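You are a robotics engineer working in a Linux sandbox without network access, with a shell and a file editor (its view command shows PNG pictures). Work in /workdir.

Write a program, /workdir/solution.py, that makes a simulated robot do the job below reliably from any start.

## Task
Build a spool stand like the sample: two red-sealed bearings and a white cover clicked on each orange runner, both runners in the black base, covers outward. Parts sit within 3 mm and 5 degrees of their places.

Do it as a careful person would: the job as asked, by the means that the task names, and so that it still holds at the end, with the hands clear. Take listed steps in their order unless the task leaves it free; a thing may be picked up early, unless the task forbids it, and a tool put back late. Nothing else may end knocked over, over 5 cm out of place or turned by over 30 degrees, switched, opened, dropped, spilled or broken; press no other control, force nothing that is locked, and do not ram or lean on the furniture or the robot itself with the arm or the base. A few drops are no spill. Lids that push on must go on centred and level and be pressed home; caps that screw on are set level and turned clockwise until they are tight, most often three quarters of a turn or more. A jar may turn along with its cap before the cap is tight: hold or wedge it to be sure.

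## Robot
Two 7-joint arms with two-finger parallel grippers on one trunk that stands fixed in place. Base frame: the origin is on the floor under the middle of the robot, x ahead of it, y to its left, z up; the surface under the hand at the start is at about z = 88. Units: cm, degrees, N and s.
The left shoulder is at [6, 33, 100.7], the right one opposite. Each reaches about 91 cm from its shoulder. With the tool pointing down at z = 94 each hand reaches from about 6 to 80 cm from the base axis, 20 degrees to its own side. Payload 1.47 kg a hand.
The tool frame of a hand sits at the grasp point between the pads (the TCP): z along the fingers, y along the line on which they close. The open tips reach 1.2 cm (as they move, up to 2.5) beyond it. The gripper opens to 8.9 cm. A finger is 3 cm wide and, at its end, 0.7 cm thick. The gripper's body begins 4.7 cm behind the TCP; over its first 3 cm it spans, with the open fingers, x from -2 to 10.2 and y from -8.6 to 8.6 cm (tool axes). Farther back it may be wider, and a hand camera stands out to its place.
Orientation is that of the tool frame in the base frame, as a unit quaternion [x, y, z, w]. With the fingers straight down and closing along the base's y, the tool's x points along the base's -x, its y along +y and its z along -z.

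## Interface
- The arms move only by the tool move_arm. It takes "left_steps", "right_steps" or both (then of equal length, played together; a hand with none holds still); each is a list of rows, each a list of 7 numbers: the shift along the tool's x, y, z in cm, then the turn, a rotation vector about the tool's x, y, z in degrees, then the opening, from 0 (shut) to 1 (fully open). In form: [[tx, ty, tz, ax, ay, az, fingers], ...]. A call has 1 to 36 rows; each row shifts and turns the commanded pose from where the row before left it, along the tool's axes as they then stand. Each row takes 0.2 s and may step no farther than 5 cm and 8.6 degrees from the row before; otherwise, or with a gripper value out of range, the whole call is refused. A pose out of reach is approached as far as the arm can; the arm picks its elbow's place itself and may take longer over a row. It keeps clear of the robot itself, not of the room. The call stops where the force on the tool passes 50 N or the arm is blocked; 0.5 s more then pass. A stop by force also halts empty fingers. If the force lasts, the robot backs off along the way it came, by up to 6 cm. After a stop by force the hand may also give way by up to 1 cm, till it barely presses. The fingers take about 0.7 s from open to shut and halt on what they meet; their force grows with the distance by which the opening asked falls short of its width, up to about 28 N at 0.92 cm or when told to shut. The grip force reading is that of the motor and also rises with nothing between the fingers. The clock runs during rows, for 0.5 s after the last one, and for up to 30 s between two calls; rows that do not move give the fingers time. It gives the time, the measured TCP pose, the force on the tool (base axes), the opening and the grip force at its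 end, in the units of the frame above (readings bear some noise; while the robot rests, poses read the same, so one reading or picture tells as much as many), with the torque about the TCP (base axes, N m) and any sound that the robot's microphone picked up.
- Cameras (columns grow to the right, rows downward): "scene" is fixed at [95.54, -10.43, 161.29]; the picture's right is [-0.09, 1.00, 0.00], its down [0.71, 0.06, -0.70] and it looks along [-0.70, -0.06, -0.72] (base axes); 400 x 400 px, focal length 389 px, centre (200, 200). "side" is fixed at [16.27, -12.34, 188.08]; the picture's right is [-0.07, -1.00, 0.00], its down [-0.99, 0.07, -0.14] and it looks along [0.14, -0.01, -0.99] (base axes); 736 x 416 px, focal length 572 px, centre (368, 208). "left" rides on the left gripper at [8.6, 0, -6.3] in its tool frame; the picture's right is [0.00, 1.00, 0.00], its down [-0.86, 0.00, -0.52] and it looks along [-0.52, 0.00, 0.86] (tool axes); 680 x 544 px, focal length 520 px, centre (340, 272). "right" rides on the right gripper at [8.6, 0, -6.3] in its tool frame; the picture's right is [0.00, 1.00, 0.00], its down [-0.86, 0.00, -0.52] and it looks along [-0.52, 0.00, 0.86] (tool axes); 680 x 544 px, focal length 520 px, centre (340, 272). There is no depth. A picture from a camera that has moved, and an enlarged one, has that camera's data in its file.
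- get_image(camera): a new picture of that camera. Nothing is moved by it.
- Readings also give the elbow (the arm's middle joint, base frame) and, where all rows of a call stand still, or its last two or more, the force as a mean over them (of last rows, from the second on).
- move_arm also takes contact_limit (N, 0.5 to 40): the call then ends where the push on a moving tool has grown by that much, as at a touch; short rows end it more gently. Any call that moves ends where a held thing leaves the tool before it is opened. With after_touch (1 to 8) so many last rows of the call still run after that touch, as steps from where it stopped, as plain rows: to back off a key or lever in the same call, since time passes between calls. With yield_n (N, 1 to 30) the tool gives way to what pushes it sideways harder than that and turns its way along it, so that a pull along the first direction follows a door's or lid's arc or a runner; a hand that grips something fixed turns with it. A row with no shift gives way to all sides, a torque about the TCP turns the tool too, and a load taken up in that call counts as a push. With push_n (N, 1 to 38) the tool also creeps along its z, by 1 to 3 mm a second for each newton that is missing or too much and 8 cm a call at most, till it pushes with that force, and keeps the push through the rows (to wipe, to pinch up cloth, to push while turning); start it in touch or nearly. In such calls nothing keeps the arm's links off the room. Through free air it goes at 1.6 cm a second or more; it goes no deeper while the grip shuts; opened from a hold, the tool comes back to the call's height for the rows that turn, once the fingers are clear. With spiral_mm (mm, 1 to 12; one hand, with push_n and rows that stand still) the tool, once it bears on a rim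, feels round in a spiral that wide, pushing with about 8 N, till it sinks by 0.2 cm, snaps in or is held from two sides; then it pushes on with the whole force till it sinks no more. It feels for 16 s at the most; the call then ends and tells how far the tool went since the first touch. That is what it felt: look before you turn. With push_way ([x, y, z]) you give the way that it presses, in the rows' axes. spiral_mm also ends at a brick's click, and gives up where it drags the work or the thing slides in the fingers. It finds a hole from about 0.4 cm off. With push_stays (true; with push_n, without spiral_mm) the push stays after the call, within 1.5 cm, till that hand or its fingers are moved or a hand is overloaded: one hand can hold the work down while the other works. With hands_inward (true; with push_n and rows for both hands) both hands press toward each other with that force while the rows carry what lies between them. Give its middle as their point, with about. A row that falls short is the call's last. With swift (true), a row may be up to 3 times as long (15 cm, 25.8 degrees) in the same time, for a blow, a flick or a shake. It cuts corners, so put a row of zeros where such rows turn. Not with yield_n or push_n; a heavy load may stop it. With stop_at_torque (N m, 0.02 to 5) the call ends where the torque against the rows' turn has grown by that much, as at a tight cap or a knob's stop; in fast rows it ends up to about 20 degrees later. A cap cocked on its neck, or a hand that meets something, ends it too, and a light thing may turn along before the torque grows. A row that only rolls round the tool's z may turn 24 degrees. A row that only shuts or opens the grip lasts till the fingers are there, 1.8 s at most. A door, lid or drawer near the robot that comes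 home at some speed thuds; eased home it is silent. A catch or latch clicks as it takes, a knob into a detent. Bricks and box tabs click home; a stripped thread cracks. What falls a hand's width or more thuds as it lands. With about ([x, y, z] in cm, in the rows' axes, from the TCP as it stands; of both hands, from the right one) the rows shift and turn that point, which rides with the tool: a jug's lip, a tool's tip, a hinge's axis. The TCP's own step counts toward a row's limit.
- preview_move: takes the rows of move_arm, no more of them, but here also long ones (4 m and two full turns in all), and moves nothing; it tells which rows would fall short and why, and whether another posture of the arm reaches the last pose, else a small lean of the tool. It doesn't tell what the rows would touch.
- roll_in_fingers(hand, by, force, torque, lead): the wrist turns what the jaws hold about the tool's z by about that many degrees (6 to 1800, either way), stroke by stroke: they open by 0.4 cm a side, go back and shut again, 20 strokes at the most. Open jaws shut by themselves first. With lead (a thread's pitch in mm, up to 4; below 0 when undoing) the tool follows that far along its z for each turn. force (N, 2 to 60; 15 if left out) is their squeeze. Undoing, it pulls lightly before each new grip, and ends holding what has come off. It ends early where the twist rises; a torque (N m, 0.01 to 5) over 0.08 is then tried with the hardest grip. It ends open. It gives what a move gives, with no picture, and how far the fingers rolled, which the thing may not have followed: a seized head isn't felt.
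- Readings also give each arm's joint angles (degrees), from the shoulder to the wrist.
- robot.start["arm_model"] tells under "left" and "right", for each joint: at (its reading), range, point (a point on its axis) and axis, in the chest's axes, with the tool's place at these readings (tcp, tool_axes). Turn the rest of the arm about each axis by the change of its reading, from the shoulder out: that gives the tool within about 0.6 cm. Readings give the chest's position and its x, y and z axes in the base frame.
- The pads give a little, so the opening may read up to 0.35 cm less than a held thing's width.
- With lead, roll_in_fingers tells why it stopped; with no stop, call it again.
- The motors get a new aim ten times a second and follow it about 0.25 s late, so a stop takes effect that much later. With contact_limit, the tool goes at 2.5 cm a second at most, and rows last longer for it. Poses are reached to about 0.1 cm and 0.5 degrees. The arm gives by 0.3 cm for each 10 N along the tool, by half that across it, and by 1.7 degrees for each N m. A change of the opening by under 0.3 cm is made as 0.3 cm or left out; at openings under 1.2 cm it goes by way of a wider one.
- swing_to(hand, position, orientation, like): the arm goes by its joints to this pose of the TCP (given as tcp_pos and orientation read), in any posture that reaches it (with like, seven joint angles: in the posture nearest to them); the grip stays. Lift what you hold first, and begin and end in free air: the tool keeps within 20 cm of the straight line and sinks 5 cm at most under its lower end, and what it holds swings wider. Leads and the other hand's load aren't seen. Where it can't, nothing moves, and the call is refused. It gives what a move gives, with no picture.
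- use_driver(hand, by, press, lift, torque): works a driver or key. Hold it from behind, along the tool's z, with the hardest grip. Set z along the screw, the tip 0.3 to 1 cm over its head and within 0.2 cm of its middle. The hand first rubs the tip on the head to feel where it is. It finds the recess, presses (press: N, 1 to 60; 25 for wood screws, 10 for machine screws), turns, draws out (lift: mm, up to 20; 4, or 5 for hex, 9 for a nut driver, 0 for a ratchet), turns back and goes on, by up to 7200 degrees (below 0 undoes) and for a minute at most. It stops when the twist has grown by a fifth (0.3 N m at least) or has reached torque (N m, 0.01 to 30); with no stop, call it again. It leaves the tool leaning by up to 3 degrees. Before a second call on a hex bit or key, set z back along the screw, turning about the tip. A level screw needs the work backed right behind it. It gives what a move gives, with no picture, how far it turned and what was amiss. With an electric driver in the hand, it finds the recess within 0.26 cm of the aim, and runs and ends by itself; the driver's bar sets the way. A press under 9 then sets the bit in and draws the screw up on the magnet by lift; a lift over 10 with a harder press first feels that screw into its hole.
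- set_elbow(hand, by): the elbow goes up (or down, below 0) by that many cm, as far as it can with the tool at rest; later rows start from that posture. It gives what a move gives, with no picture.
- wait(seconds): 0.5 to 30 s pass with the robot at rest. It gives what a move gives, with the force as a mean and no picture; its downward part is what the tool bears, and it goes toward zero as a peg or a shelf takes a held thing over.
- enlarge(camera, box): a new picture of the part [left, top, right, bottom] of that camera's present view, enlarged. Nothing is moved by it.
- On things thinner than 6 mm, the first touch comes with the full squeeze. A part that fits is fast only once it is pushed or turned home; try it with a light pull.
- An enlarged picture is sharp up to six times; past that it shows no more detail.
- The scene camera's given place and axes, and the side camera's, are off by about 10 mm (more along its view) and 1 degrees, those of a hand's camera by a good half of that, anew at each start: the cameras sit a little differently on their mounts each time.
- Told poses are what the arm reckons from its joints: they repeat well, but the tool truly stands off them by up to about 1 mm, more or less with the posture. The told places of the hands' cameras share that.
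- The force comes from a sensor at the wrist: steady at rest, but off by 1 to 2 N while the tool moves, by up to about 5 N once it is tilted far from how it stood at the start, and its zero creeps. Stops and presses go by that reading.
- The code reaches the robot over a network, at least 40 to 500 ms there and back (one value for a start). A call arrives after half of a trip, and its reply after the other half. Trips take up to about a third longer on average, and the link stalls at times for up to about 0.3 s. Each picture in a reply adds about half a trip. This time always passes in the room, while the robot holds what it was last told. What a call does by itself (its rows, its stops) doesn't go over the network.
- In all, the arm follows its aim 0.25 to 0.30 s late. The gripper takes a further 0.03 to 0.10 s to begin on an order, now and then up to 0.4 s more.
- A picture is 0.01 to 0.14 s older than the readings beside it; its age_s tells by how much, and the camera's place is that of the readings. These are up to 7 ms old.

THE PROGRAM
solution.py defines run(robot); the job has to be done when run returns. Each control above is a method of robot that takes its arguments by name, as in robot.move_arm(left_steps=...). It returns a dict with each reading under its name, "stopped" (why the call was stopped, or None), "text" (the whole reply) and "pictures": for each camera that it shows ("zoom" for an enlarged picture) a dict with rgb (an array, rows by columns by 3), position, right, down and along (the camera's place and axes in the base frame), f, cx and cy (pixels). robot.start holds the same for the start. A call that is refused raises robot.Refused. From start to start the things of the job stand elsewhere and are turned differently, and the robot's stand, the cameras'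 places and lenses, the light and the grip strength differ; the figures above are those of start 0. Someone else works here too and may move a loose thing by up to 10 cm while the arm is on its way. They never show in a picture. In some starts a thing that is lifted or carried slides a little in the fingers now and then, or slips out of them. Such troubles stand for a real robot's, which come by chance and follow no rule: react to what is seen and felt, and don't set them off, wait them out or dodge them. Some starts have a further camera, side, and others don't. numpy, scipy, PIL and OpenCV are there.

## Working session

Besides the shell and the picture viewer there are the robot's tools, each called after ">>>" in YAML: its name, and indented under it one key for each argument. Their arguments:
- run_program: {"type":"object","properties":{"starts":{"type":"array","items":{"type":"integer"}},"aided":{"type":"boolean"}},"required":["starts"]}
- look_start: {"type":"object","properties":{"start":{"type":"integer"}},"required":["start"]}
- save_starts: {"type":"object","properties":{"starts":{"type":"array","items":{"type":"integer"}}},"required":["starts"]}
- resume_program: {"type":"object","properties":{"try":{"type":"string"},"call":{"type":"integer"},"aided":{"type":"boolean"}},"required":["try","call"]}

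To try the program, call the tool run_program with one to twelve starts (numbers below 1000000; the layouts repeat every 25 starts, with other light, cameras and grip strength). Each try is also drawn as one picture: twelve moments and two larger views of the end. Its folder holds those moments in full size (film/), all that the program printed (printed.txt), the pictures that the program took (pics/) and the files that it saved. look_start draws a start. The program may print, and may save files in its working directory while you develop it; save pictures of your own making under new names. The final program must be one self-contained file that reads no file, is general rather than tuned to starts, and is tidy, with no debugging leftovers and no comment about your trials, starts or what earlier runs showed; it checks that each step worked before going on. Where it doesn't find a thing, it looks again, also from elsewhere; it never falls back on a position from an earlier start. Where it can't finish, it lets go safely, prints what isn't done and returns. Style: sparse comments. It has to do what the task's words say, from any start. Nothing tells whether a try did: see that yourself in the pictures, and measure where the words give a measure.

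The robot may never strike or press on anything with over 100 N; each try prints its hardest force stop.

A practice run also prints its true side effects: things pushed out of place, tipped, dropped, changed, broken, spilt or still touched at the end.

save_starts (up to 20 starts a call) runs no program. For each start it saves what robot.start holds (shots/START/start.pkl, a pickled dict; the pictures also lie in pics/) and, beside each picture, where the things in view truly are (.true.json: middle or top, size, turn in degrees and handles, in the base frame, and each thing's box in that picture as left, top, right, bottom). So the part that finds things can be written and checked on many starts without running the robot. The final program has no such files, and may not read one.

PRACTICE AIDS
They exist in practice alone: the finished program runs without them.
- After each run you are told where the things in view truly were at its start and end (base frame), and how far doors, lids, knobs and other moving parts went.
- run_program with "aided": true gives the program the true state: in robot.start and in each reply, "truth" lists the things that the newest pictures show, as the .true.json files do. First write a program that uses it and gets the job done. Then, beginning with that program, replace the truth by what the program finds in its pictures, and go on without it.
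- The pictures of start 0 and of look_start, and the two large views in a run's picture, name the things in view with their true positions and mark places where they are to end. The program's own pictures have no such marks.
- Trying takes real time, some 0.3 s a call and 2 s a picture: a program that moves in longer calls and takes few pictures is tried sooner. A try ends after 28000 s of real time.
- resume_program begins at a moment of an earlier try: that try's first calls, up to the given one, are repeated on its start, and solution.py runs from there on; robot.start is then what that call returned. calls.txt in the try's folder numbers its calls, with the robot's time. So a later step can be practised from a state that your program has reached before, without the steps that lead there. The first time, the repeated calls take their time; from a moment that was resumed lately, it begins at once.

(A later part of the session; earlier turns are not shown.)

>>> run_program:
  starts: [1016,1021,3001,3003,3005,3009,3011,3013,1017,1018,1019,1024]
  aided: true

```text
start 1016: the program ran to its end; ended at 906 s after 493 calls; force stops 1, the hardest at 50 N; side effects: none; picture: runs/020_start1016/film.png
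truly, at the start (base frame, cm): stand base middle [55.4, -5.8, 88.7], turned -178.0 degrees; runner middle [35.0, 7.5, 89.1], turned 51.0 degrees; red-sealed bearing middle [44.9, -3.9, 88.3], turned -177.0 degrees; red-sealed bearing middle [39.2, -7.8, 88.3], turned 49.0 degrees; runner middle [47.4, 15.2, 89.1], turned -79.0 degrees; red-sealed bearing middle [37.9, -17.1, 88.3], turned -8.0 degrees; red-sealed bearing middle [33.4, -10.6, 88.3], turned 29.0 degrees; runner cover middle [40.5, -26.7, 88.5], turned -93.0 degrees; runner cover middle [49.1, -17.8, 88.5], turned 122.0 degrees; spares case latch middle [60.6, 22.0, 96.5], slid to 0.0 (shut 0.0, open 2.6); sample stand middle [42.6, -41.6, 90.8], turned -129.0 degrees; spares case lid middle [66.6, 17.7, 97.7], turned to -0.0 degrees (shut 0.0, open 96.0); spares case middle [66.4, 17.9, 92.4], turned -125.0 degrees; printed pulley middle [69.5, -26.2, 88.5], turned -90.0 degrees; printer door middle [79.3, 2.9, 105.3], turned to 57.1 degrees (shut 0.0, open 100.0); blue plug middle [34.6, 49.9, 88.5], turned -90.0 degrees
truly, at the end (base frame, cm): stand base middle [55.6, -6.2, 88.7], turned -179.0 degrees; runner middle [55.6, -4.1, 90.8], turned -179.0 degrees; red-sealed bearing middle [59.8, -3.9, 92.4], turned -179.0 degrees; red-sealed bearing middle [51.4, -4.1, 92.4], turned -179.0 degrees; runner middle [55.7, -8.2, 90.8], turned 1.0 degrees; red-sealed bearing middle [59.9, -8.3, 92.4], turned 1.0 degrees; red-sealed bearing middle [51.5, -8.4, 92.4], turned 1.0 degrees; runner cover middle [55.7, -9.3, 91.3], turned 1.0 degrees; runner cover middle [55.6, -3.0, 91.3], turned -179.0 degrees; sample stand middle [42.6, -41.6, 90.8], turned -129.0 degrees; blue plug middle [34.6, 49.9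, 88.5], turned -90.0 degrees; spares case latch middle [60.6, 22.0, 96.5], slid to 0.0 (shut 0.0, open 2.6); spares case lid middle [66.6, 17.7, 97.7], turned to -0.0 degrees (shut 0.0, open 96.0)
truly, parts that move: spares case latch slides from 0 (shut) to 26 (open) mm: 0 at the start, 0 to 0 on the way, 0 at the end; spares case lid turns from 0 (shut) to 96 (open) degrees: -0 at the start, -0 to -0 on the way, -0 at the end; printer door turns from 0 (shut) to 100 (open) degrees: 57.1 at the start, 57.1 to 57.1 on the way, 57.1 at the end
Setback: a bearing slipped out of the right hand.
Setback: a cover slipped out of the right hand.
Setback: a runner slipped out of the left hand.
Setback: the right hand missed a cover.
Setback: a runner slipped out of the right hand.
Setback: the right hand cannot get the runner onto its seat.
JUDGE [[0.07, 0.09], [0.06, 0.12], [0.09, 0.08, 0.07, 0.09]]
calls 492 cpu 119 overhang -0.4

start 1021: the program ran to its end; ended at 661 s after 360 calls; force stops 0; side effects: none; picture: runs/020_start1021/film.png
truly, at the start (base frame, cm): stand base middle [81.3, -6.0, 88.7], turned 104.0 degrees; runner middle [55.7, 11.1, 89.1], turned 81.0 degrees; red-sealed bearing middle [54.0, -20.7, 88.3], turned -108.0 degrees; red-sealed bearing middle [51.2, -6.3, 88.3], turned 175.0 degrees; runner middle [64.7, 8.2, 89.1], turned -80.0 degrees; red-sealed bearing middle [65.1, -6.0, 88.3], turned -57.0 degrees; red-sealed bearing middle [68.9, -14.6, 88.3], turned -18.0 degrees; runner cover middle [57.8, -14.3, 88.5], turned -175.0 degrees; runner cover middle [65.4, -24.2, 88.5], turned 170.0 degrees; sample stand middle [61.1, -38.2, 90.8], turned -98.0 degrees
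truly, at the end (base frame, cm): stand base middle [66.8, -11.3, 88.7], turned 103.0 degrees; runner middle [68.8, -10.8, 90.8], turned 103.0 degrees; red-sealed bearing middle [63.7, -7.7, 92.4], turned -77.0 degrees; red-sealed bearing middle [69.8, -14.9, 92.4], turned -78.0 degrees; runner middle [64.8, -11.7, 90.8], turned -78.0 degrees; red-sealed bearing middle [68.0, -6.7, 92.4], turned 103.0 degrees; red-sealed bearing middle [65.6, -15.9, 92.4], turned 102.0 degrees; runner cover middle [69.8, -10.6, 91.3], turned 103.0 degrees; runner cover middle [63.8, -12.0, 91.3], turned -78.0 degrees; blue plug middle [54.7, 49.9, 88.5], turned -90.0 degrees; sample stand middle [61.1, -38.2, 90.8], turned -98.0 degrees
truly, parts that move: spares case latch slides from 0 (shut) to 26 (open) mm: 0 at the start, 0 to 0 on the way, 0 at the end; spares case lid turns from 0 (shut) to 96 (open) degrees: -0 at the start, -0 to -0 on the way, -0 at the end; printer door turns from 0 (shut) to 100 (open) degrees: 57.1 at the start, 57.1 to 57.1 on the way, 57.1 at the end; black screwdriver trigger slides from 0 (shut) to 5 (open) mm: -0 at the start, -0 to -0 on the way, -0 at the end
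Setback: a runner slipped out of the right hand.
Setback: a runner slipped out of the right hand.
Setback: a bearing slipped out of the right hand.
Setback: a cover slipped out of the right hand.
JUDGE [[0.05, 0.07], [0.05, 0.05], [0.08, 0.07, 0.07, 0.07]]
calls 359 cpu 64 overhang -0.3

start 3001: the program ran to its end; ended at 636 s after 342 calls; force stops 0; side effects: none; picture: runs/020_start3001/film.png
truly, at the start (base frame, cm): stand base middle [67.1, -10.5, 88.7], turned -150.0 degrees; runner middle [53.5, 0.9, 89.1], turned 64.0 degrees; red-sealed bearing middle [54.5, -9.3, 88.3], turned -112.0 degrees; red-sealed bearing middle [82.0, -1.3, 88.3], turned -41.0 degrees; runner middle [63.0, 7.6, 89.1], turned -88.0 degrees; red-sealed bearing middle [49.1, -15.2, 88.3], turned 158.0 degrees; red-sealed bearing middle [69.3, 8.0, 88.3], turned 156.0 degrees; runner cover middle [54.1, -27.1, 88.5], turned -105.0 degrees; runner cover middle [67.8, -28.0, 88.5], turned 33.0 degrees
truly, at the end (base frame, cm): stand base middle [67.3, -10.6, 88.7], turned -151.0 degrees; runner middle [68.3, -12.4, 90.8], turned 29.0 degrees; red-sealed bearing middle [64.7, -14.6, 92.4], turned 29.0 degrees; red-sealed bearing middle [62.6, -10.8, 92.4], turned -151.0 degrees; runner middle [66.3, -8.8, 90.8], turned -151.0 degrees; red-sealed bearing middle [72.0, -10.4, 92.4], turned 29.0 degrees; red-sealed bearing middle [69.9, -6.7, 92.4], turned -151.0 degrees; runner cover middle [68.8, -13.3, 91.3], turned 29.0 degrees; runner cover middle [65.8, -7.9, 91.3], turned -151.0 degrees; blue plug middle [54.7, 49.9, 88.5], turned -90.0 degrees; sample stand middle [60.9, -42.9, 90.8], turned -119.0 degrees
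truly, parts that move: spares case latch slides from 0 (shut) to 26 (open) mm: 0 at the start, 0 to 0 on the way, 0 at the end; spares case lid turns from 0 (shut) to 96 (open) degrees: -0 at the start, -0 to -0 on the way, -0 at the end; printer door turns from 0 (shut) to 100 (open) degrees: 57.1 at the start, 57.1 to 57.1 on the way, 57.1 at the end
JUDGE [[0.03, 0.03], [0.04, 0.04], [0.1, 0.07, 0.07, 0.07]]
calls 341 cpu 71 overhang -0.7

start 3003: the program ran to its end; ended at 756 s after 386 calls; force stops 0; side effects: none; picture: runs/020_start3003/film.png
truly, at the start (base frame, cm): stand base middle [70.1, -9.1, 88.7], turned -17.0 degrees; runner middle [55.2, -0.7, 89.1], turned 179.0 degrees; red-sealed bearing middle [49.2, -12.0, 88.3], turned 30.0 degrees; red-sealed bearing middle [76.6, -20.0, 88.3], turned 12.0 degrees; runner middle [65.6, 10.1, 89.1], turned -109.0 degrees; red-sealed bearing middle [53.2, 13.2, 88.3], turned -118.0 degrees; red-sealed bearing middle [56.0, -27.4, 88.3], turned 63.0 degrees; runner cover middle [72.4, -25.5, 88.5], turned -2.0 degrees; runner cover middle [62.7, -22.7, 88.5], turned -90.0 degrees
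truly, at the end (base frame, cm): stand base middle [63.2, -12.1, 88.7], turned -16.0 degrees; runner middle [62.6, -14.1, 90.8], turned -16.0 degrees; red-sealed bearing middle [58.6, -13.0, 92.4], turned -16.0 degrees; red-sealed bearing middle [59.8, -8.9, 92.4], turned -16.0 degrees; runner middle [63.8, -10.1, 90.8], turned 164.0 degrees; red-sealed bearing middle [66.7, -15.3, 92.4], turned 164.0 degrees; red-sealed bearing middle [67.8, -11.2, 92.4], turned -16.0 degrees; runner cover middle [64.1, -9.1, 91.3], turned 164.0 degrees; runner cover middle [62.4, -15.1, 91.3], turned -16.0 degrees; blue plug middle [54.7, 49.9, 88.5], turned -90.0 degrees
truly, parts that move: spares case latch slides from 0 (shut) to 26 (open) mm: 0 at the start, 0 to 0 on the way, 0 at the end; spares case lid turns from 0 (shut) to 96 (open) degrees: -0 at the start, -0 to -0 on the way, -0 at the end; printer door turns from 0 (shut) to 100 (open) degrees: 57.1 at the start, 57.1 to 57.1 on the way, 57.1 at the end; left belt tension knob turns from 0 (shut) to 180 (open) degrees: 180 at the start, 180 to 180 on the way, 180 at the end; black screwdriver trigger slides from 0 (shut) to 5 (open) mm: -0 at the start, -0 to -0 on the way, -0 at the end
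Setback: the right hand missed a bearing.
Setback: a cover slipped out of the right hand.
JUDGE [[0.05, 0.05], [0.06, 0.07], [0.07, 0.08, 0.07, 0.07]]
calls 385 cpu 77 overhang 0.1

start 3005: the program ran to its end; ended at 687 s after 351 calls; force stops 1, the hardest at 50 N; side effects: none; picture: runs/020_start3005/film.png
truly, at the start (base frame, cm): stand base middle [80.0, -11.2, 88.7], turned 56.0 degrees; runner middle [56.0, -0.3, 89.1], turned -96.0 degrees; red-sealed bearing middle [54.6, 8.9, 88.3], turned -9.0 degrees; red-sealed bearing middle [70.2, -15.7, 88.3], turned 168.0 degrees; runner middle [62.8, 13.8, 89.1], turned -107.0 degrees; red-sealed bearing middle [65.3, -1.3, 88.3], turned -129.0 degrees; red-sealed bearing middle [56.6, -12.9, 88.3], turned 72.0 degrees; runner cover middle [53.2, -32.3, 88.5], turned -68.0 degrees; runner cover middle [72.4, -24.4, 88.5], turned 157.0 degrees
truly, at the end (base frame, cm): stand base middle [65.4, -17.9, 88.7], turned 56.0 degrees; runner middle [63.6, -16.8, 90.8], turned -124.0 degrees; red-sealed bearing middle [64.8, -22.6, 92.4], turned 56.0 degrees; red-sealed bearing middle [69.5, -15.6, 92.4], turned -124.0 degrees; runner middle [67.1, -19.1, 90.8], turned 56.0 degrees; red-sealed bearing middle [61.2, -20.2, 92.4], turned -124.0 degrees; red-sealed bearing middle [65.9, -13.2, 92.4], turned 56.0 degrees; runner cover middle [68.0, -19.7, 91.3], turned 56.0 degrees; runner cover middle [62.8, -16.2, 91.3], turned -124.0 degrees; blue plug middle [54.7, 49.9, 88.5], turned -90.0 degrees; sample stand middle [66.9, -41.6, 90.8], turned -123.0 degrees
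truly, parts that move: spares case lid turns from 0 (shut) to 96 (open) degrees: -0 at the start, -0 to -0 on the way, -0 at the end; printer door turns from 0 (shut) to 100 (open) degrees: 57.1 at the start, 57.1 to 57.1 on the way, 57.1 at the end; spares case latch slides from 0 (shut) to 26 (open) mm: 0 at the start, 0 to 0 on the way, 0 at the end; lamp key slides from 0 (shut) to 2 (open) mm: -0 at the start, -0 to -0 on the way, -0 at the end
JUDGE [[0.11, 0.06], [0.08, 0.06], [0.06, 0.06, 0.08, 0.09]]
calls 350 cpu 76 overhang -0.5

start 3009: the program ran to its end; ended at 798 s after 415 calls; force stops 0; side effects: none; picture: runs/020_start3009/film.png
truly, at the start (base frame, cm): stand base middle [51.2, -6.5, 88.7], turned 57.0 degrees; runner middle [35.4, 15.9, 89.1], turned 73.0 degrees; red-sealed bearing middle [37.4, -10.1, 88.3], turned 62.0 degrees; red-sealed bearing middle [38.7, -3.6, 88.3], turned -101.0 degrees; runner middle [47.6, 13.6, 89.1], turned -75.0 degrees; red-sealed bearing middle [38.0, 1.2, 88.3], turned 158.0 degrees; red-sealed bearing middle [57.0, -19.0, 88.3], turned 125.0 degrees; runner cover middle [34.2, -24.8, 88.5], turned -73.0 degrees; runner cover middle [45.4, -25.1, 88.5], turned 116.0 degrees; sample stand middle [47.0, -41.9, 90.8], turned -125.0 degrees; spares case latch middle [60.6, 22.0, 96.5], slid to 0.0 (shut 0.0, open 2.6); spares case lid middle [66.6, 17.7, 97.7], turned to -0.0 degrees (shut 0.0, open 96.0); spares case middle [66.4, 17.9, 92.4], turned -125.0 degrees; printed pulley middle [69.5, -26.2, 88.5], turned -90.0 degrees; printed pulley middle [71.0, -22.0, 88.5], turned -90.0 degrees; ball bearing middle [71.3, -35.4, 88.3], turned -90.0 degrees
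truly, at the end (base frame, cm): stand base middle [51.2, -6.3, 88.7], turned 57.0 degrees; runner middle [52.9, -7.4, 90.8], turned 57.0 degrees; red-sealed bearing middle [51.7, -1.6, 92.4], turned -122.0 degrees; red-sealed bearing middle [55.3, -3.9, 92.4], turned -123.0 degrees; runner middle [49.5, -5.2, 90.8], turned -123.0 degrees; red-sealed bearing middle [50.7, -11.0, 92.4], turned -123.0 degrees; red-sealed bearing middle [47.1, -8.7, 92.4], turned 57.0 degrees; runner cover middle [53.8, -8.0, 91.3], turned 57.0 degrees; runner cover middle [48.6, -4.6, 91.3], turned -123.0 degrees; sample stand middle [47.0, -41.9, 90.8], turned -125.0 degrees; spares case latch middle [60.6, 22.0, 96.5], slid to 0.0 (shut 0.0, open 2.6); spares case lid middle [66.6, 17.7, 97.7], turned to -0.0 degrees (shut 0.0, open 96.0)
truly, parts that move: spares case latch slides from 0 (shut) to 26 (open) mm: 0 at the start, 0 to 0 on the way, 0 at the end; spares case lid turns from 0 (shut) to 96 (open) degrees: -0 at the start, -0 to -0 on the way, -0 at the end; upper lamp neck turns from -25 (shut) to 25 (open) degrees: 0 at the start, 0 to 0 on the way, 0 at the end; printer door turns from 0 (shut) to 100 (open) degrees: 57.1 at the start, 57.1 to 57.1 on the way, 57.1 at the end; black screwdriver trigger slides from 0 (shut) to 5 (open) mm: -0 at the start, -0 to -0 on the way, -0 at the end
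Setback: a runner slipped out of the left hand.
Setback: a runner slipped out of the left hand.
Setback: a cover slipped out of the right hand.
Setback: a cover slipped out of the right hand.
JUDGE [[0.04, 0.04], [0.04, 0.04], [0.05, 0.06, 0.05, 0.06]]
calls 414 cpu 81 overhang 0.6

start 3011: the program ran to its end; ended at 619 s after 339 calls; force stops 0; side effects: none; picture: runs/020_start3011/film.png
truly, at the start (base frame, cm): stand base middle [65.3, -12.3, 88.7], turned -87.0 degrees; runner middle [49.3, 12.4, 89.1], turned 23.0 degrees; red-sealed bearing middle [60.3, 8.0, 88.3], turned -135.0 degrees; red-sealed bearing middle [65.5, 4.6, 88.3], turned -111.0 degrees; runner middle [50.6, -1.0, 89.1], turned -102.0 degrees; red-sealed bearing middle [52.3, -15.0, 88.3], turned 30.0 degrees; red-sealed bearing middle [74.2, -11.6, 88.3], turned -60.0 degrees; runner cover middle [50.5, -30.1, 88.5], turned 53.0 degrees; runner cover middle [66.8, -27.5, 88.5], turned 175.0 degrees; spares case latch middle [75.6, 17.0, 96.5], slid to 0.0 (shut 0.0, open 2.6)
truly, at the end (base frame, cm): stand base middle [65.5, -12.1, 88.7], turned -87.0 degrees; runner middle [63.4, -12.2, 90.8], turned -87.0 degrees; red-sealed bearing middle [63.1, -8.0, 92.4], turned 93.0 degrees; red-sealed bearing middle [67.8, -16.2, 92.4], turned 93.0 degrees; runner middle [67.5, -12.0, 90.8], turned 93.0 degrees; red-sealed bearing middle [63.5, -16.4, 92.4], turned -87.0 degrees; red-sealed bearing middle [67.4, -7.8, 92.4], turned 93.0 degrees; runner cover middle [62.3, -12.3, 91.3], turned -87.0 degrees; runner cover middle [68.6, -11.9, 91.3], turned 93.0 degrees; blue plug middle [49.7, 44.9, 88.5], turned -90.0 degrees; sample stand middle [58.9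, -46.8, 90.8], turned -116.0 degrees
truly, parts that move: spares case latch slides from 0 (shut) to 26 (open) mm: 0 at the start, 0 to 0 on the way, 0 at the end; printer door turns from 0 (shut) to 100 (open) degrees: 57.1 at the start, 57.1 to 57.1 on the way, 57.1 at the end; spares case lid turns from 0 (shut) to 96 (open) degrees: -0 at the start, -0 to -0 on the way, -0 at the end; black screwdriver trigger slides from 0 (shut) to 5 (open) mm: -0 at the start, -0 to -0 on the way, -0 at the end; lamp key slides from 0 (shut) to 2 (open) mm: -0 at the start, -0 to -0 on the way, -0 at the end
JUDGE [[0.06, 0.06], [0.12, 0.06], [0.06, 0.08, 0.09, 0.06]]
calls 338 cpu 74 overhang 0.8

start 3013: the program ran to its end; ended at 630 s after 379 calls; force stops 0; side effects: none; picture: runs/020_start3013/film.png
truly, at the start (base frame, cm): stand base middle [69.2, -8.4, 88.7], turned -59.0 degrees; runner middle [52.8, 10.7, 89.1], turned -50.0 degrees; red-sealed bearing middle [58.3, -7.3, 88.3], turned -62.0 degrees; red-sealed bearing middle [57.3, -0.7, 88.3], turned 63.0 degrees; runner middle [66.6, 7.2, 89.1], turned -48.0 degrees; red-sealed bearing middle [55.4, -14.7, 88.3], turned -50.0 degrees; red-sealed bearing middle [49.3, -9.8, 88.3], turned -150.0 degrees; runner cover middle [55.9, -23.6, 88.5], turned -91.0 degrees; runner cover middle [69.4, -23.0, 88.5], turned 8.0 degrees
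truly, at the end (base frame, cm): stand base middle [63.3, -11.7, 88.7], turned -59.0 degrees; runner middle [61.5, -12.8, 90.8], turned -59.0 degrees; red-sealed bearing middle [63.6, -16.5, 92.4], turned -59.0 degrees; red-sealed bearing middle [59.2, -9.2, 92.4], turned -59.0 degrees; runner middle [65.0, -10.6, 90.8], turned 121.0 degrees; red-sealed bearing middle [62.9, -7.0, 92.4], turned 121.0 degrees; red-sealed bearing middle [67.2, -14.2, 92.4], turned -59.0 degrees; runner cover middle [65.9, -10.1, 91.3], turned 121.0 degrees; runner cover middle [60.6, -13.3, 91.3], turned -59.0 degrees; blue plug middle [54.7, 49.9, 88.5], turned -90.0 degrees; sample stand middle [62.6, -38.0, 90.8], turned -139.0 degrees
truly, parts that move: spares case lid turns from 0 (shut) to 96 (open) degrees: -0 at the start, -0 to -0 on the way, -0 at the end; printer door turns from 0 (shut) to 100 (open) degrees: 57.1 at the start, 57.1 to 57.1 on the way, 57.1 at the end; spares case latch slides from 0 (shut) to 26 (open) mm: 0 at the start, 0 to 0 on the way, 0 at the end; lamp key slides from 0 (shut) to 2 (open) mm: -0 at the start, -0 to -0 on the way, -0 at the end
JUDGE [[0.07, 0.08], [0.07, 0.06], [0.1, 0.1, 0.09, 0.12]]
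calls 378 cpu 74 overhang -0.7

start 1017: the program ran to its end; ended at 321 s after 170 calls; force stops 0; side effects: none; picture: runs/020_start1017/film.png
truly, at the start (base frame, cm): stand base middle [45.7, -5.3, 88.7], turned -87.0 degrees; runner middle [34.2, 10.8, 89.1], turned -149.0 degrees; red-sealed bearing middle [57.3, -1.4, 88.3], turned 60.0 degrees; red-sealed bearing middle [50.7, 4.2, 88.3], turned 42.0 degrees; runner middle [48.6, 15.2, 89.1], turned -86.0 degrees; red-sealed bearing middle [32.0, -21.3, 88.3], turned 166.0 degrees; red-sealed bearing middle [33.8, -12.5, 88.3], turned -54.0 degrees; runner cover middle [40.4, -22.4, 88.5], turned 180.0 degrees; runner cover middle [56.8, -21.5, 88.5], turned 164.0 degrees; spares case latch middle [60.6, 22.0, 96.5], slid to 0.0 (shut 0.0, open 2.6); spares case lid middle [66.6, 17.7, 97.7], turned to -0.0 degrees (shut 0.0, open 96.0); spares case middle [66.4, 17.9, 92.4], turned -125.0 degrees; sample stand middle [47.6, -37.4, 90.8], turned -99.0 degrees
truly, at the end (base frame, cm): stand base middle [45.7, -5.3, 88.7], turned -87.0 degrees; runner middle [34.2, 10.8, 89.5], turned -147.0 degrees; red-sealed bearing middle [57.3, -1.4, 88.3], turned 60.0 degrees; red-sealed bearing middle [29.6, 10.5, 88.4], turned 12.0 degrees; runner middle [48.6, 15.2, 89.1], turned -86.0 degrees; red-sealed bearing middle [32.0, -21.3, 88.3], turned 166.0 degrees; red-sealed bearing middle [38.9, 15.4, 88.8], turned -20.0 degrees; runner cover middle [40.4, -22.4, 88.5], turned 180.0 degrees; runner cover middle [56.8, -21.5, 88.5], turned 164.0 degrees; sample stand middle [47.6, -37.4, 90.8], turned -99.0 degrees; spares case latch middle [60.6, 22.0, 96.5], slid to 0.0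 (shut 0.0, open 2.6); spares case lid middle [66.6, 17.7, 97.7], turned to -0.0 degrees (shut 0.0, open 96.0)
truly, parts that move: spares case latch slides from 0 (shut) to 26 (open) mm: 0 at the start, 0 to 0 on the way, 0 at the end; spares case lid turns from 0 (shut) to 96 (open) degrees: -0 at the start, -0 to -0 on the way, -0 at the end; printer door turns from 0 (shut) to 100 (open) degrees: 57.1 at the start, 57.1 to 57.1 on the way, 57.1 at the end; right belt tension knob turns from 0 (shut) to 180 (open) degrees: 180 at the start, 180 to 180 on the way, 180 at the end
Setback: a bearing slipped out of the right hand.
Setback: a bearing slipped out of the left hand.
Setback: a runner slipped out of the right hand.
Setback: a runner has moved.
Setback: a runner has moved.
Setback: a runner has moved.
Setback: a runner has moved.
Setback: a runner has moved.
Setback: a runner has moved.
Setback: a runner has moved.
Setback: a runner has moved.
Not finished, as the work no longer gets on: 3 bearing(s) not mounted, 2 cover(s) not mounted, 2 runner(s) not mounted.
JUDGE [[18.81, 20.48], [17.32, 18.44], [10.53, 18.49, 17.09, 17.57]]
calls 169 cpu 54 overhang 1.5

start 1018: the program ran to its end; ended at 668 s after 341 calls; force stops 0; side effects: none; picture: runs/020_start1018/film.png
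truly, at the start (base frame, cm): stand base middle [47.6, -10.5, 88.7], turned 89.0 degrees; runner middle [33.7, 5.9, 89.1], turned -95.0 degrees; red-sealed bearing middle [63.5, -6.9, 88.3], turned 51.0 degrees; red-sealed bearing middle [37.1, 17.0, 88.3], turned 127.0 degrees; runner middle [49.6, 7.5, 89.1], turned -91.0 degrees; red-sealed bearing middle [42.8, 2.5, 88.3], turned 47.0 degrees; red-sealed bearing middle [56.4, -6.6, 88.3], turned -179.0 degrees; runner cover middle [37.7, -20.9, 88.5], turned 83.0 degrees; runner cover middle [50.5, -26.5, 88.5], turned -63.0 degrees; spares case latch middle [60.6, 22.0, 96.5], slid to 0.0 (shut 0.0, open 2.6); spares case lid middle [66.6, 17.7, 97.7], turned to -0.0 degrees (shut 0.0, open 96.0); sample stand middle [49.9, -41.6, 90.8], turned -130.0 degrees; spares case middle [66.4, 17.9, 92.4], turned -125.0 degrees; printer door middle [79.3, 2.9, 105.3], turned to 57.1 degrees (shut 0.0, open 100.0)
truly, at the end (base frame, cm): stand base middle [47.9, -10.4, 88.7], turned 90.0 degrees; runner middle [45.8, -10.4, 90.8], turned -90.0 degrees; red-sealed bearing middle [50.0, -6.2, 92.4], turned 90.0 degrees; red-sealed bearing middle [45.7, -14.6, 92.4], turned 90.0 degrees; runner middle [49.9, -10.4, 90.8], turned 90.0 degrees; red-sealed bearing middle [45.7, -6.2, 92.4], turned 90.0 degrees; red-sealed bearing middle [50.0, -14.6, 92.4], turned 90.0 degrees; runner cover middle [44.7, -10.4, 91.3], turned -90.0 degrees; runner cover middle [51.0, -10.4, 91.3], turned 90.0 degrees; sample stand middle [49.9, -41.6, 90.8], turned -130.0 degrees; spares case lid middle [66.6, 17.7, 97.7], turned to -0.0 degrees (shut 0.0, open 96.0)
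truly, parts that move: spares case latch slides from 0 (shut) to 26 (open) mm: 0 at the start, 0 to 0 on the way, 0 at the end; spares case lid turns from 0 (shut) to 96 (open) degrees: -0 at the start, -0 to -0 on the way, -0 at the end; printer door turns from 0 (shut) to 100 (open) degrees: 57.1 at the start, 57.1 to 57.1 on the way, 57.1 at the end; upper lamp neck turns from -25 (shut) to 25 (open) degrees: 0 at the start, 0 to 0 on the way, 0 at the end; black screwdriver trigger slides from 0 (shut) to 5 (open) mm: -0 at the start, -0 to -0 on the way, -0 at the end; lamp key slides from 0 (shut) to 2 (open) mm: -0 at the start, -0 to -0 on the way, -0 at the end; bit case lid turns from 0 (shut) to 110 (open) degrees: -0 at the start, -0 to -0 on the way, -0 at the end
Setback: a bearing slipped out of the right hand.
Setback: a runner slipped out of the right hand.
Setback: a runner slipped out of the left hand.
JUDGE [[0.06, 0.06], [0.11, 0.04], [0.07, 0.07, 0.07, 0.07]]
calls 340 cpu 90 overhang -0.3

start 1019: the program ran to its end; ended at 924 s after 470 calls; force stops 0; side effects: none; picture: runs/020_start1019/film.png
truly, at the start (base frame, cm): stand base middle [54.1, -12.5, 88.7], turned 8.0 degrees; runner middle [34.7, 20.4, 89.1], turned 120.0 degrees; red-sealed bearing middle [48.9, 1.9, 88.3], turned 128.0 degrees; red-sealed bearing middle [32.8, -8.5, 88.3], turned -9.0 degrees; runner middle [49.0, 12.0, 89.1], turned -99.0 degrees; red-sealed bearing middle [37.1, -3.3, 88.3], turned 149.0 degrees; red-sealed bearing middle [41.3, 2.4, 88.3], turned -110.0 degrees; runner cover middle [36.0, -18.3, 88.5], turned -90.0 degrees; runner cover middle [51.9, -22.6, 88.5], turned 172.0 degrees; spares case latch middle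 [60.6, 22.0, 96.5], slid to 0.0 (shut 0.0, open 2.6); sample stand middle [46.3, -40.7, 90.8], turned -111.0 degrees; spares case lid middle [66.6, 17.7, 97.7], turned to -0.0 degrees (shut 0.0, open 96.0); spares case middle [66.4, 17.9, 92.4], turned -125.0 degrees; printer door middle [79.3, 2.9, 105.3], turned to 57.1 degrees (shut 0.0, open 100.0); printed pulley middle [69.5, -26.2, 88.5], turned -90.0 degrees; printed pulley middle [71.0, -22.0, 88.5], turned -90.0 degrees
truly, at the end (base frame, cm): stand base middle [54.6, -17.2, 88.7], turned -7.0 degrees; runner middle [54.4, -19.2, 90.8], turned -7.0 degrees; red-sealed bearing middle [50.2, -18.9, 92.4], turned -7.0 degrees; red-sealed bearing middle [59.1, -15.6, 92.4], turned 173.0 degrees; runner middle [54.9, -15.1, 90.8], turned 173.0 degrees; red-sealed bearing middle [58.5, -19.9, 92.4], turned -7.0 degrees; red-sealed bearing middle [50.7, -14.5, 92.4], turned -7.0 degrees; runner cover middle [54.2, -20.3, 91.3], turned -7.0 degrees; runner cover middle [55.0, -14.1, 91.3], turned 173.0 degrees; sample stand middle [46.3, -40.7, 90.8], turned -111.0 degrees; spares case latch middle [60.6, 22.0, 96.5], slid to 0.0 (shut 0.0, open 2.6); spares case lid middle [66.6, 17.7, 97.7], turned to -0.0 degrees (shut 0.0, open 96.0)
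truly, parts that move: spares case latch slides from 0 (shut) to 26 (open) mm: 0 at the start, 0 to 0 on the way, 0 at the end; spares case lid turns from 0 (shut) to 96 (open) degrees: -0 at the start, -0 to -0 on the way, -0 at the end; printer door turns from 0 (shut) to 100 (open) degrees: 57.1 at the start, 57.1 to 57.1 on the way, 57.1 at the end; upper lamp neck turns from -25 (shut) to 25 (open) degrees: 0 at the start, 0 to 0 on the way, 0 at the end; lower lamp neck turns from -60 (shut) to 60 (open) degrees: 0 at the start, 0 to 0 on the way, 0 at the end; black screwdriver trigger slides from 0 (shut) to 5 (open) mm: -0 at the start, -0 to -0 on the way, -0 at the end
Setback: a bearing slipped out of the left hand.
Setback: a cover slipped out of the left hand.
Setback: the right hand met something on its way.
Setback: the left hand met something on its way.
Setback: a cover has moved.
Setback: a runner slipped out of the right hand.
Setback: a runner slipped out of the left hand.
JUDGE [[0.07, 0.09], [0.05, 0.05], [0.1, 0.08, 0.08, 0.08]]
calls 469 cpu 111 overhang -0.1

start 1024: the program ran to its end; ended at 657 s after 351 calls; force stops 0; side effects: none; picture: runs/020_start1024/film.png
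truly, at the start (base frame, cm): stand base middle [72.3, -9.7, 88.7], turned -7.0 degrees; runner middle [55.5, 14.1, 89.1], turned -82.0 degrees; red-sealed bearing middle [61.0, -3.1, 88.3], turned -98.0 degrees; red-sealed bearing middle [61.5, -12.1, 88.3], turned -38.0 degrees; runner middle [66.6, 9.4, 89.1], turned -110.0 degrees; red-sealed bearing middle [51.4, -18.7, 88.3], turned 55.0 degrees; red-sealed bearing middle [64.9, -18.4, 88.3], turned 166.0 degrees; runner cover middle [56.3, -28.2, 88.5], turned -117.0 degrees; runner cover middle [71.6, -24.9, 88.5], turned 113.0 degrees
truly, at the end (base frame, cm): stand base middle [63.0, -11.8, 88.7], turned -10.0 degrees; runner middle [62.7, -13.8, 90.8], turned -10.0 degrees; red-sealed bearing middle [58.5, -13.2, 92.4], turned -10.0 degrees; red-sealed bearing middle [66.8, -14.6, 92.4], turned -10.0 degrees; runner middle [63.4, -9.8, 90.8], turned 170.0 degrees; red-sealed bearing middle [67.5, -10.4, 92.4], turned -10.0 degrees; red-sealed bearing middle [59.2, -9.0, 92.4], turned 171.0 degrees; runner cover middle [62.5, -14.8, 91.3], turned -10.0 degrees; runner cover middle [63.5, -8.7, 91.3], turned 170.0 degrees; blue plug middle [54.7, 44.9, 88.5], turned -90.0 degrees
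truly, parts that move: printer door turns from 0 (shut) to 100 (open) degrees: 57.1 at the start, 57.1 to 57.1 on the way, 57.1 at the end; spares case latch slides from 0 (shut) to 26 (open) mm: 0 at the start, 0 to 0 on the way, 0 at the end; spares case lid turns from 0 (shut) to 96 (open) degrees: -0 at the start, -0 to -0 on the way, -0 at the end
Setback: a runner slipped out of the left hand.
Setback: the left hand missed a bearing.
Setback: a bearing slipped out of the right hand.
Setback: a cover slipped out of the right hand.
Setback: a runner slipped out of the left hand.
Setback: a base slipped out of the right hand.
JUDGE [[0.07, 0.06], [0.08, 0.07], [0.06, 0.07, 0.06, 0.07]]
calls 350 cpu 63 overhang -1.3
```

```bash
cd /workdir && ls && wc -l src/*.py solution.py
```

```text
__pycache__
build.sh
dv.py
e1.py
e2.py
e3.py
e4.py
e5.py
e6.py
lg.sh
lib0.py
lib1.py
mont.py
pics
rp.py
runs
shots
show.py
solution.py
src
src_bak013
src_bak014
src_bak015
src_bak019
st.sh
start0
sub.py
t.py
t10.py
t11.py
t12.py
t13.py
t14.py
t15.py
t2.py
t3.py
t4.py
t5.py
t6.py
t7.py
t8.py
t9.py
v
   245 src/a_geom.py
   367 src/b_vision.py
   325 src/c_arm.py
   175 src/d_table.py
   495 src/e_job.py
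   423 src/f_build.py
   119 src/z_dev.py
  2149 solution.py
  4298 total
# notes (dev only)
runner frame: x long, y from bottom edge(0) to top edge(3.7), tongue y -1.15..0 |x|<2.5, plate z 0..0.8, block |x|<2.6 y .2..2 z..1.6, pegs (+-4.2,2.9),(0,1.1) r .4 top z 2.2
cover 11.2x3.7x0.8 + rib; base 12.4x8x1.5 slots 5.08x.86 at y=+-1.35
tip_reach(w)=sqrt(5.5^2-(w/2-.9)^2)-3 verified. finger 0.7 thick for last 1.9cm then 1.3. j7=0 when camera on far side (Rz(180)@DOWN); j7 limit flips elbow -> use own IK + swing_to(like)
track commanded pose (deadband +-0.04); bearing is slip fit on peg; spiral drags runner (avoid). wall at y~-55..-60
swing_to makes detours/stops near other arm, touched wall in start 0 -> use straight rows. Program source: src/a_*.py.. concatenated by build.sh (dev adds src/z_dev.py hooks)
build.sh [final] ; dev run writes runs/X/log.txt, fitNNNN.jpg, floor.png, fits.pkl; dv.py = offline import; t4.py detector regression; mont.py out cols scale files
```

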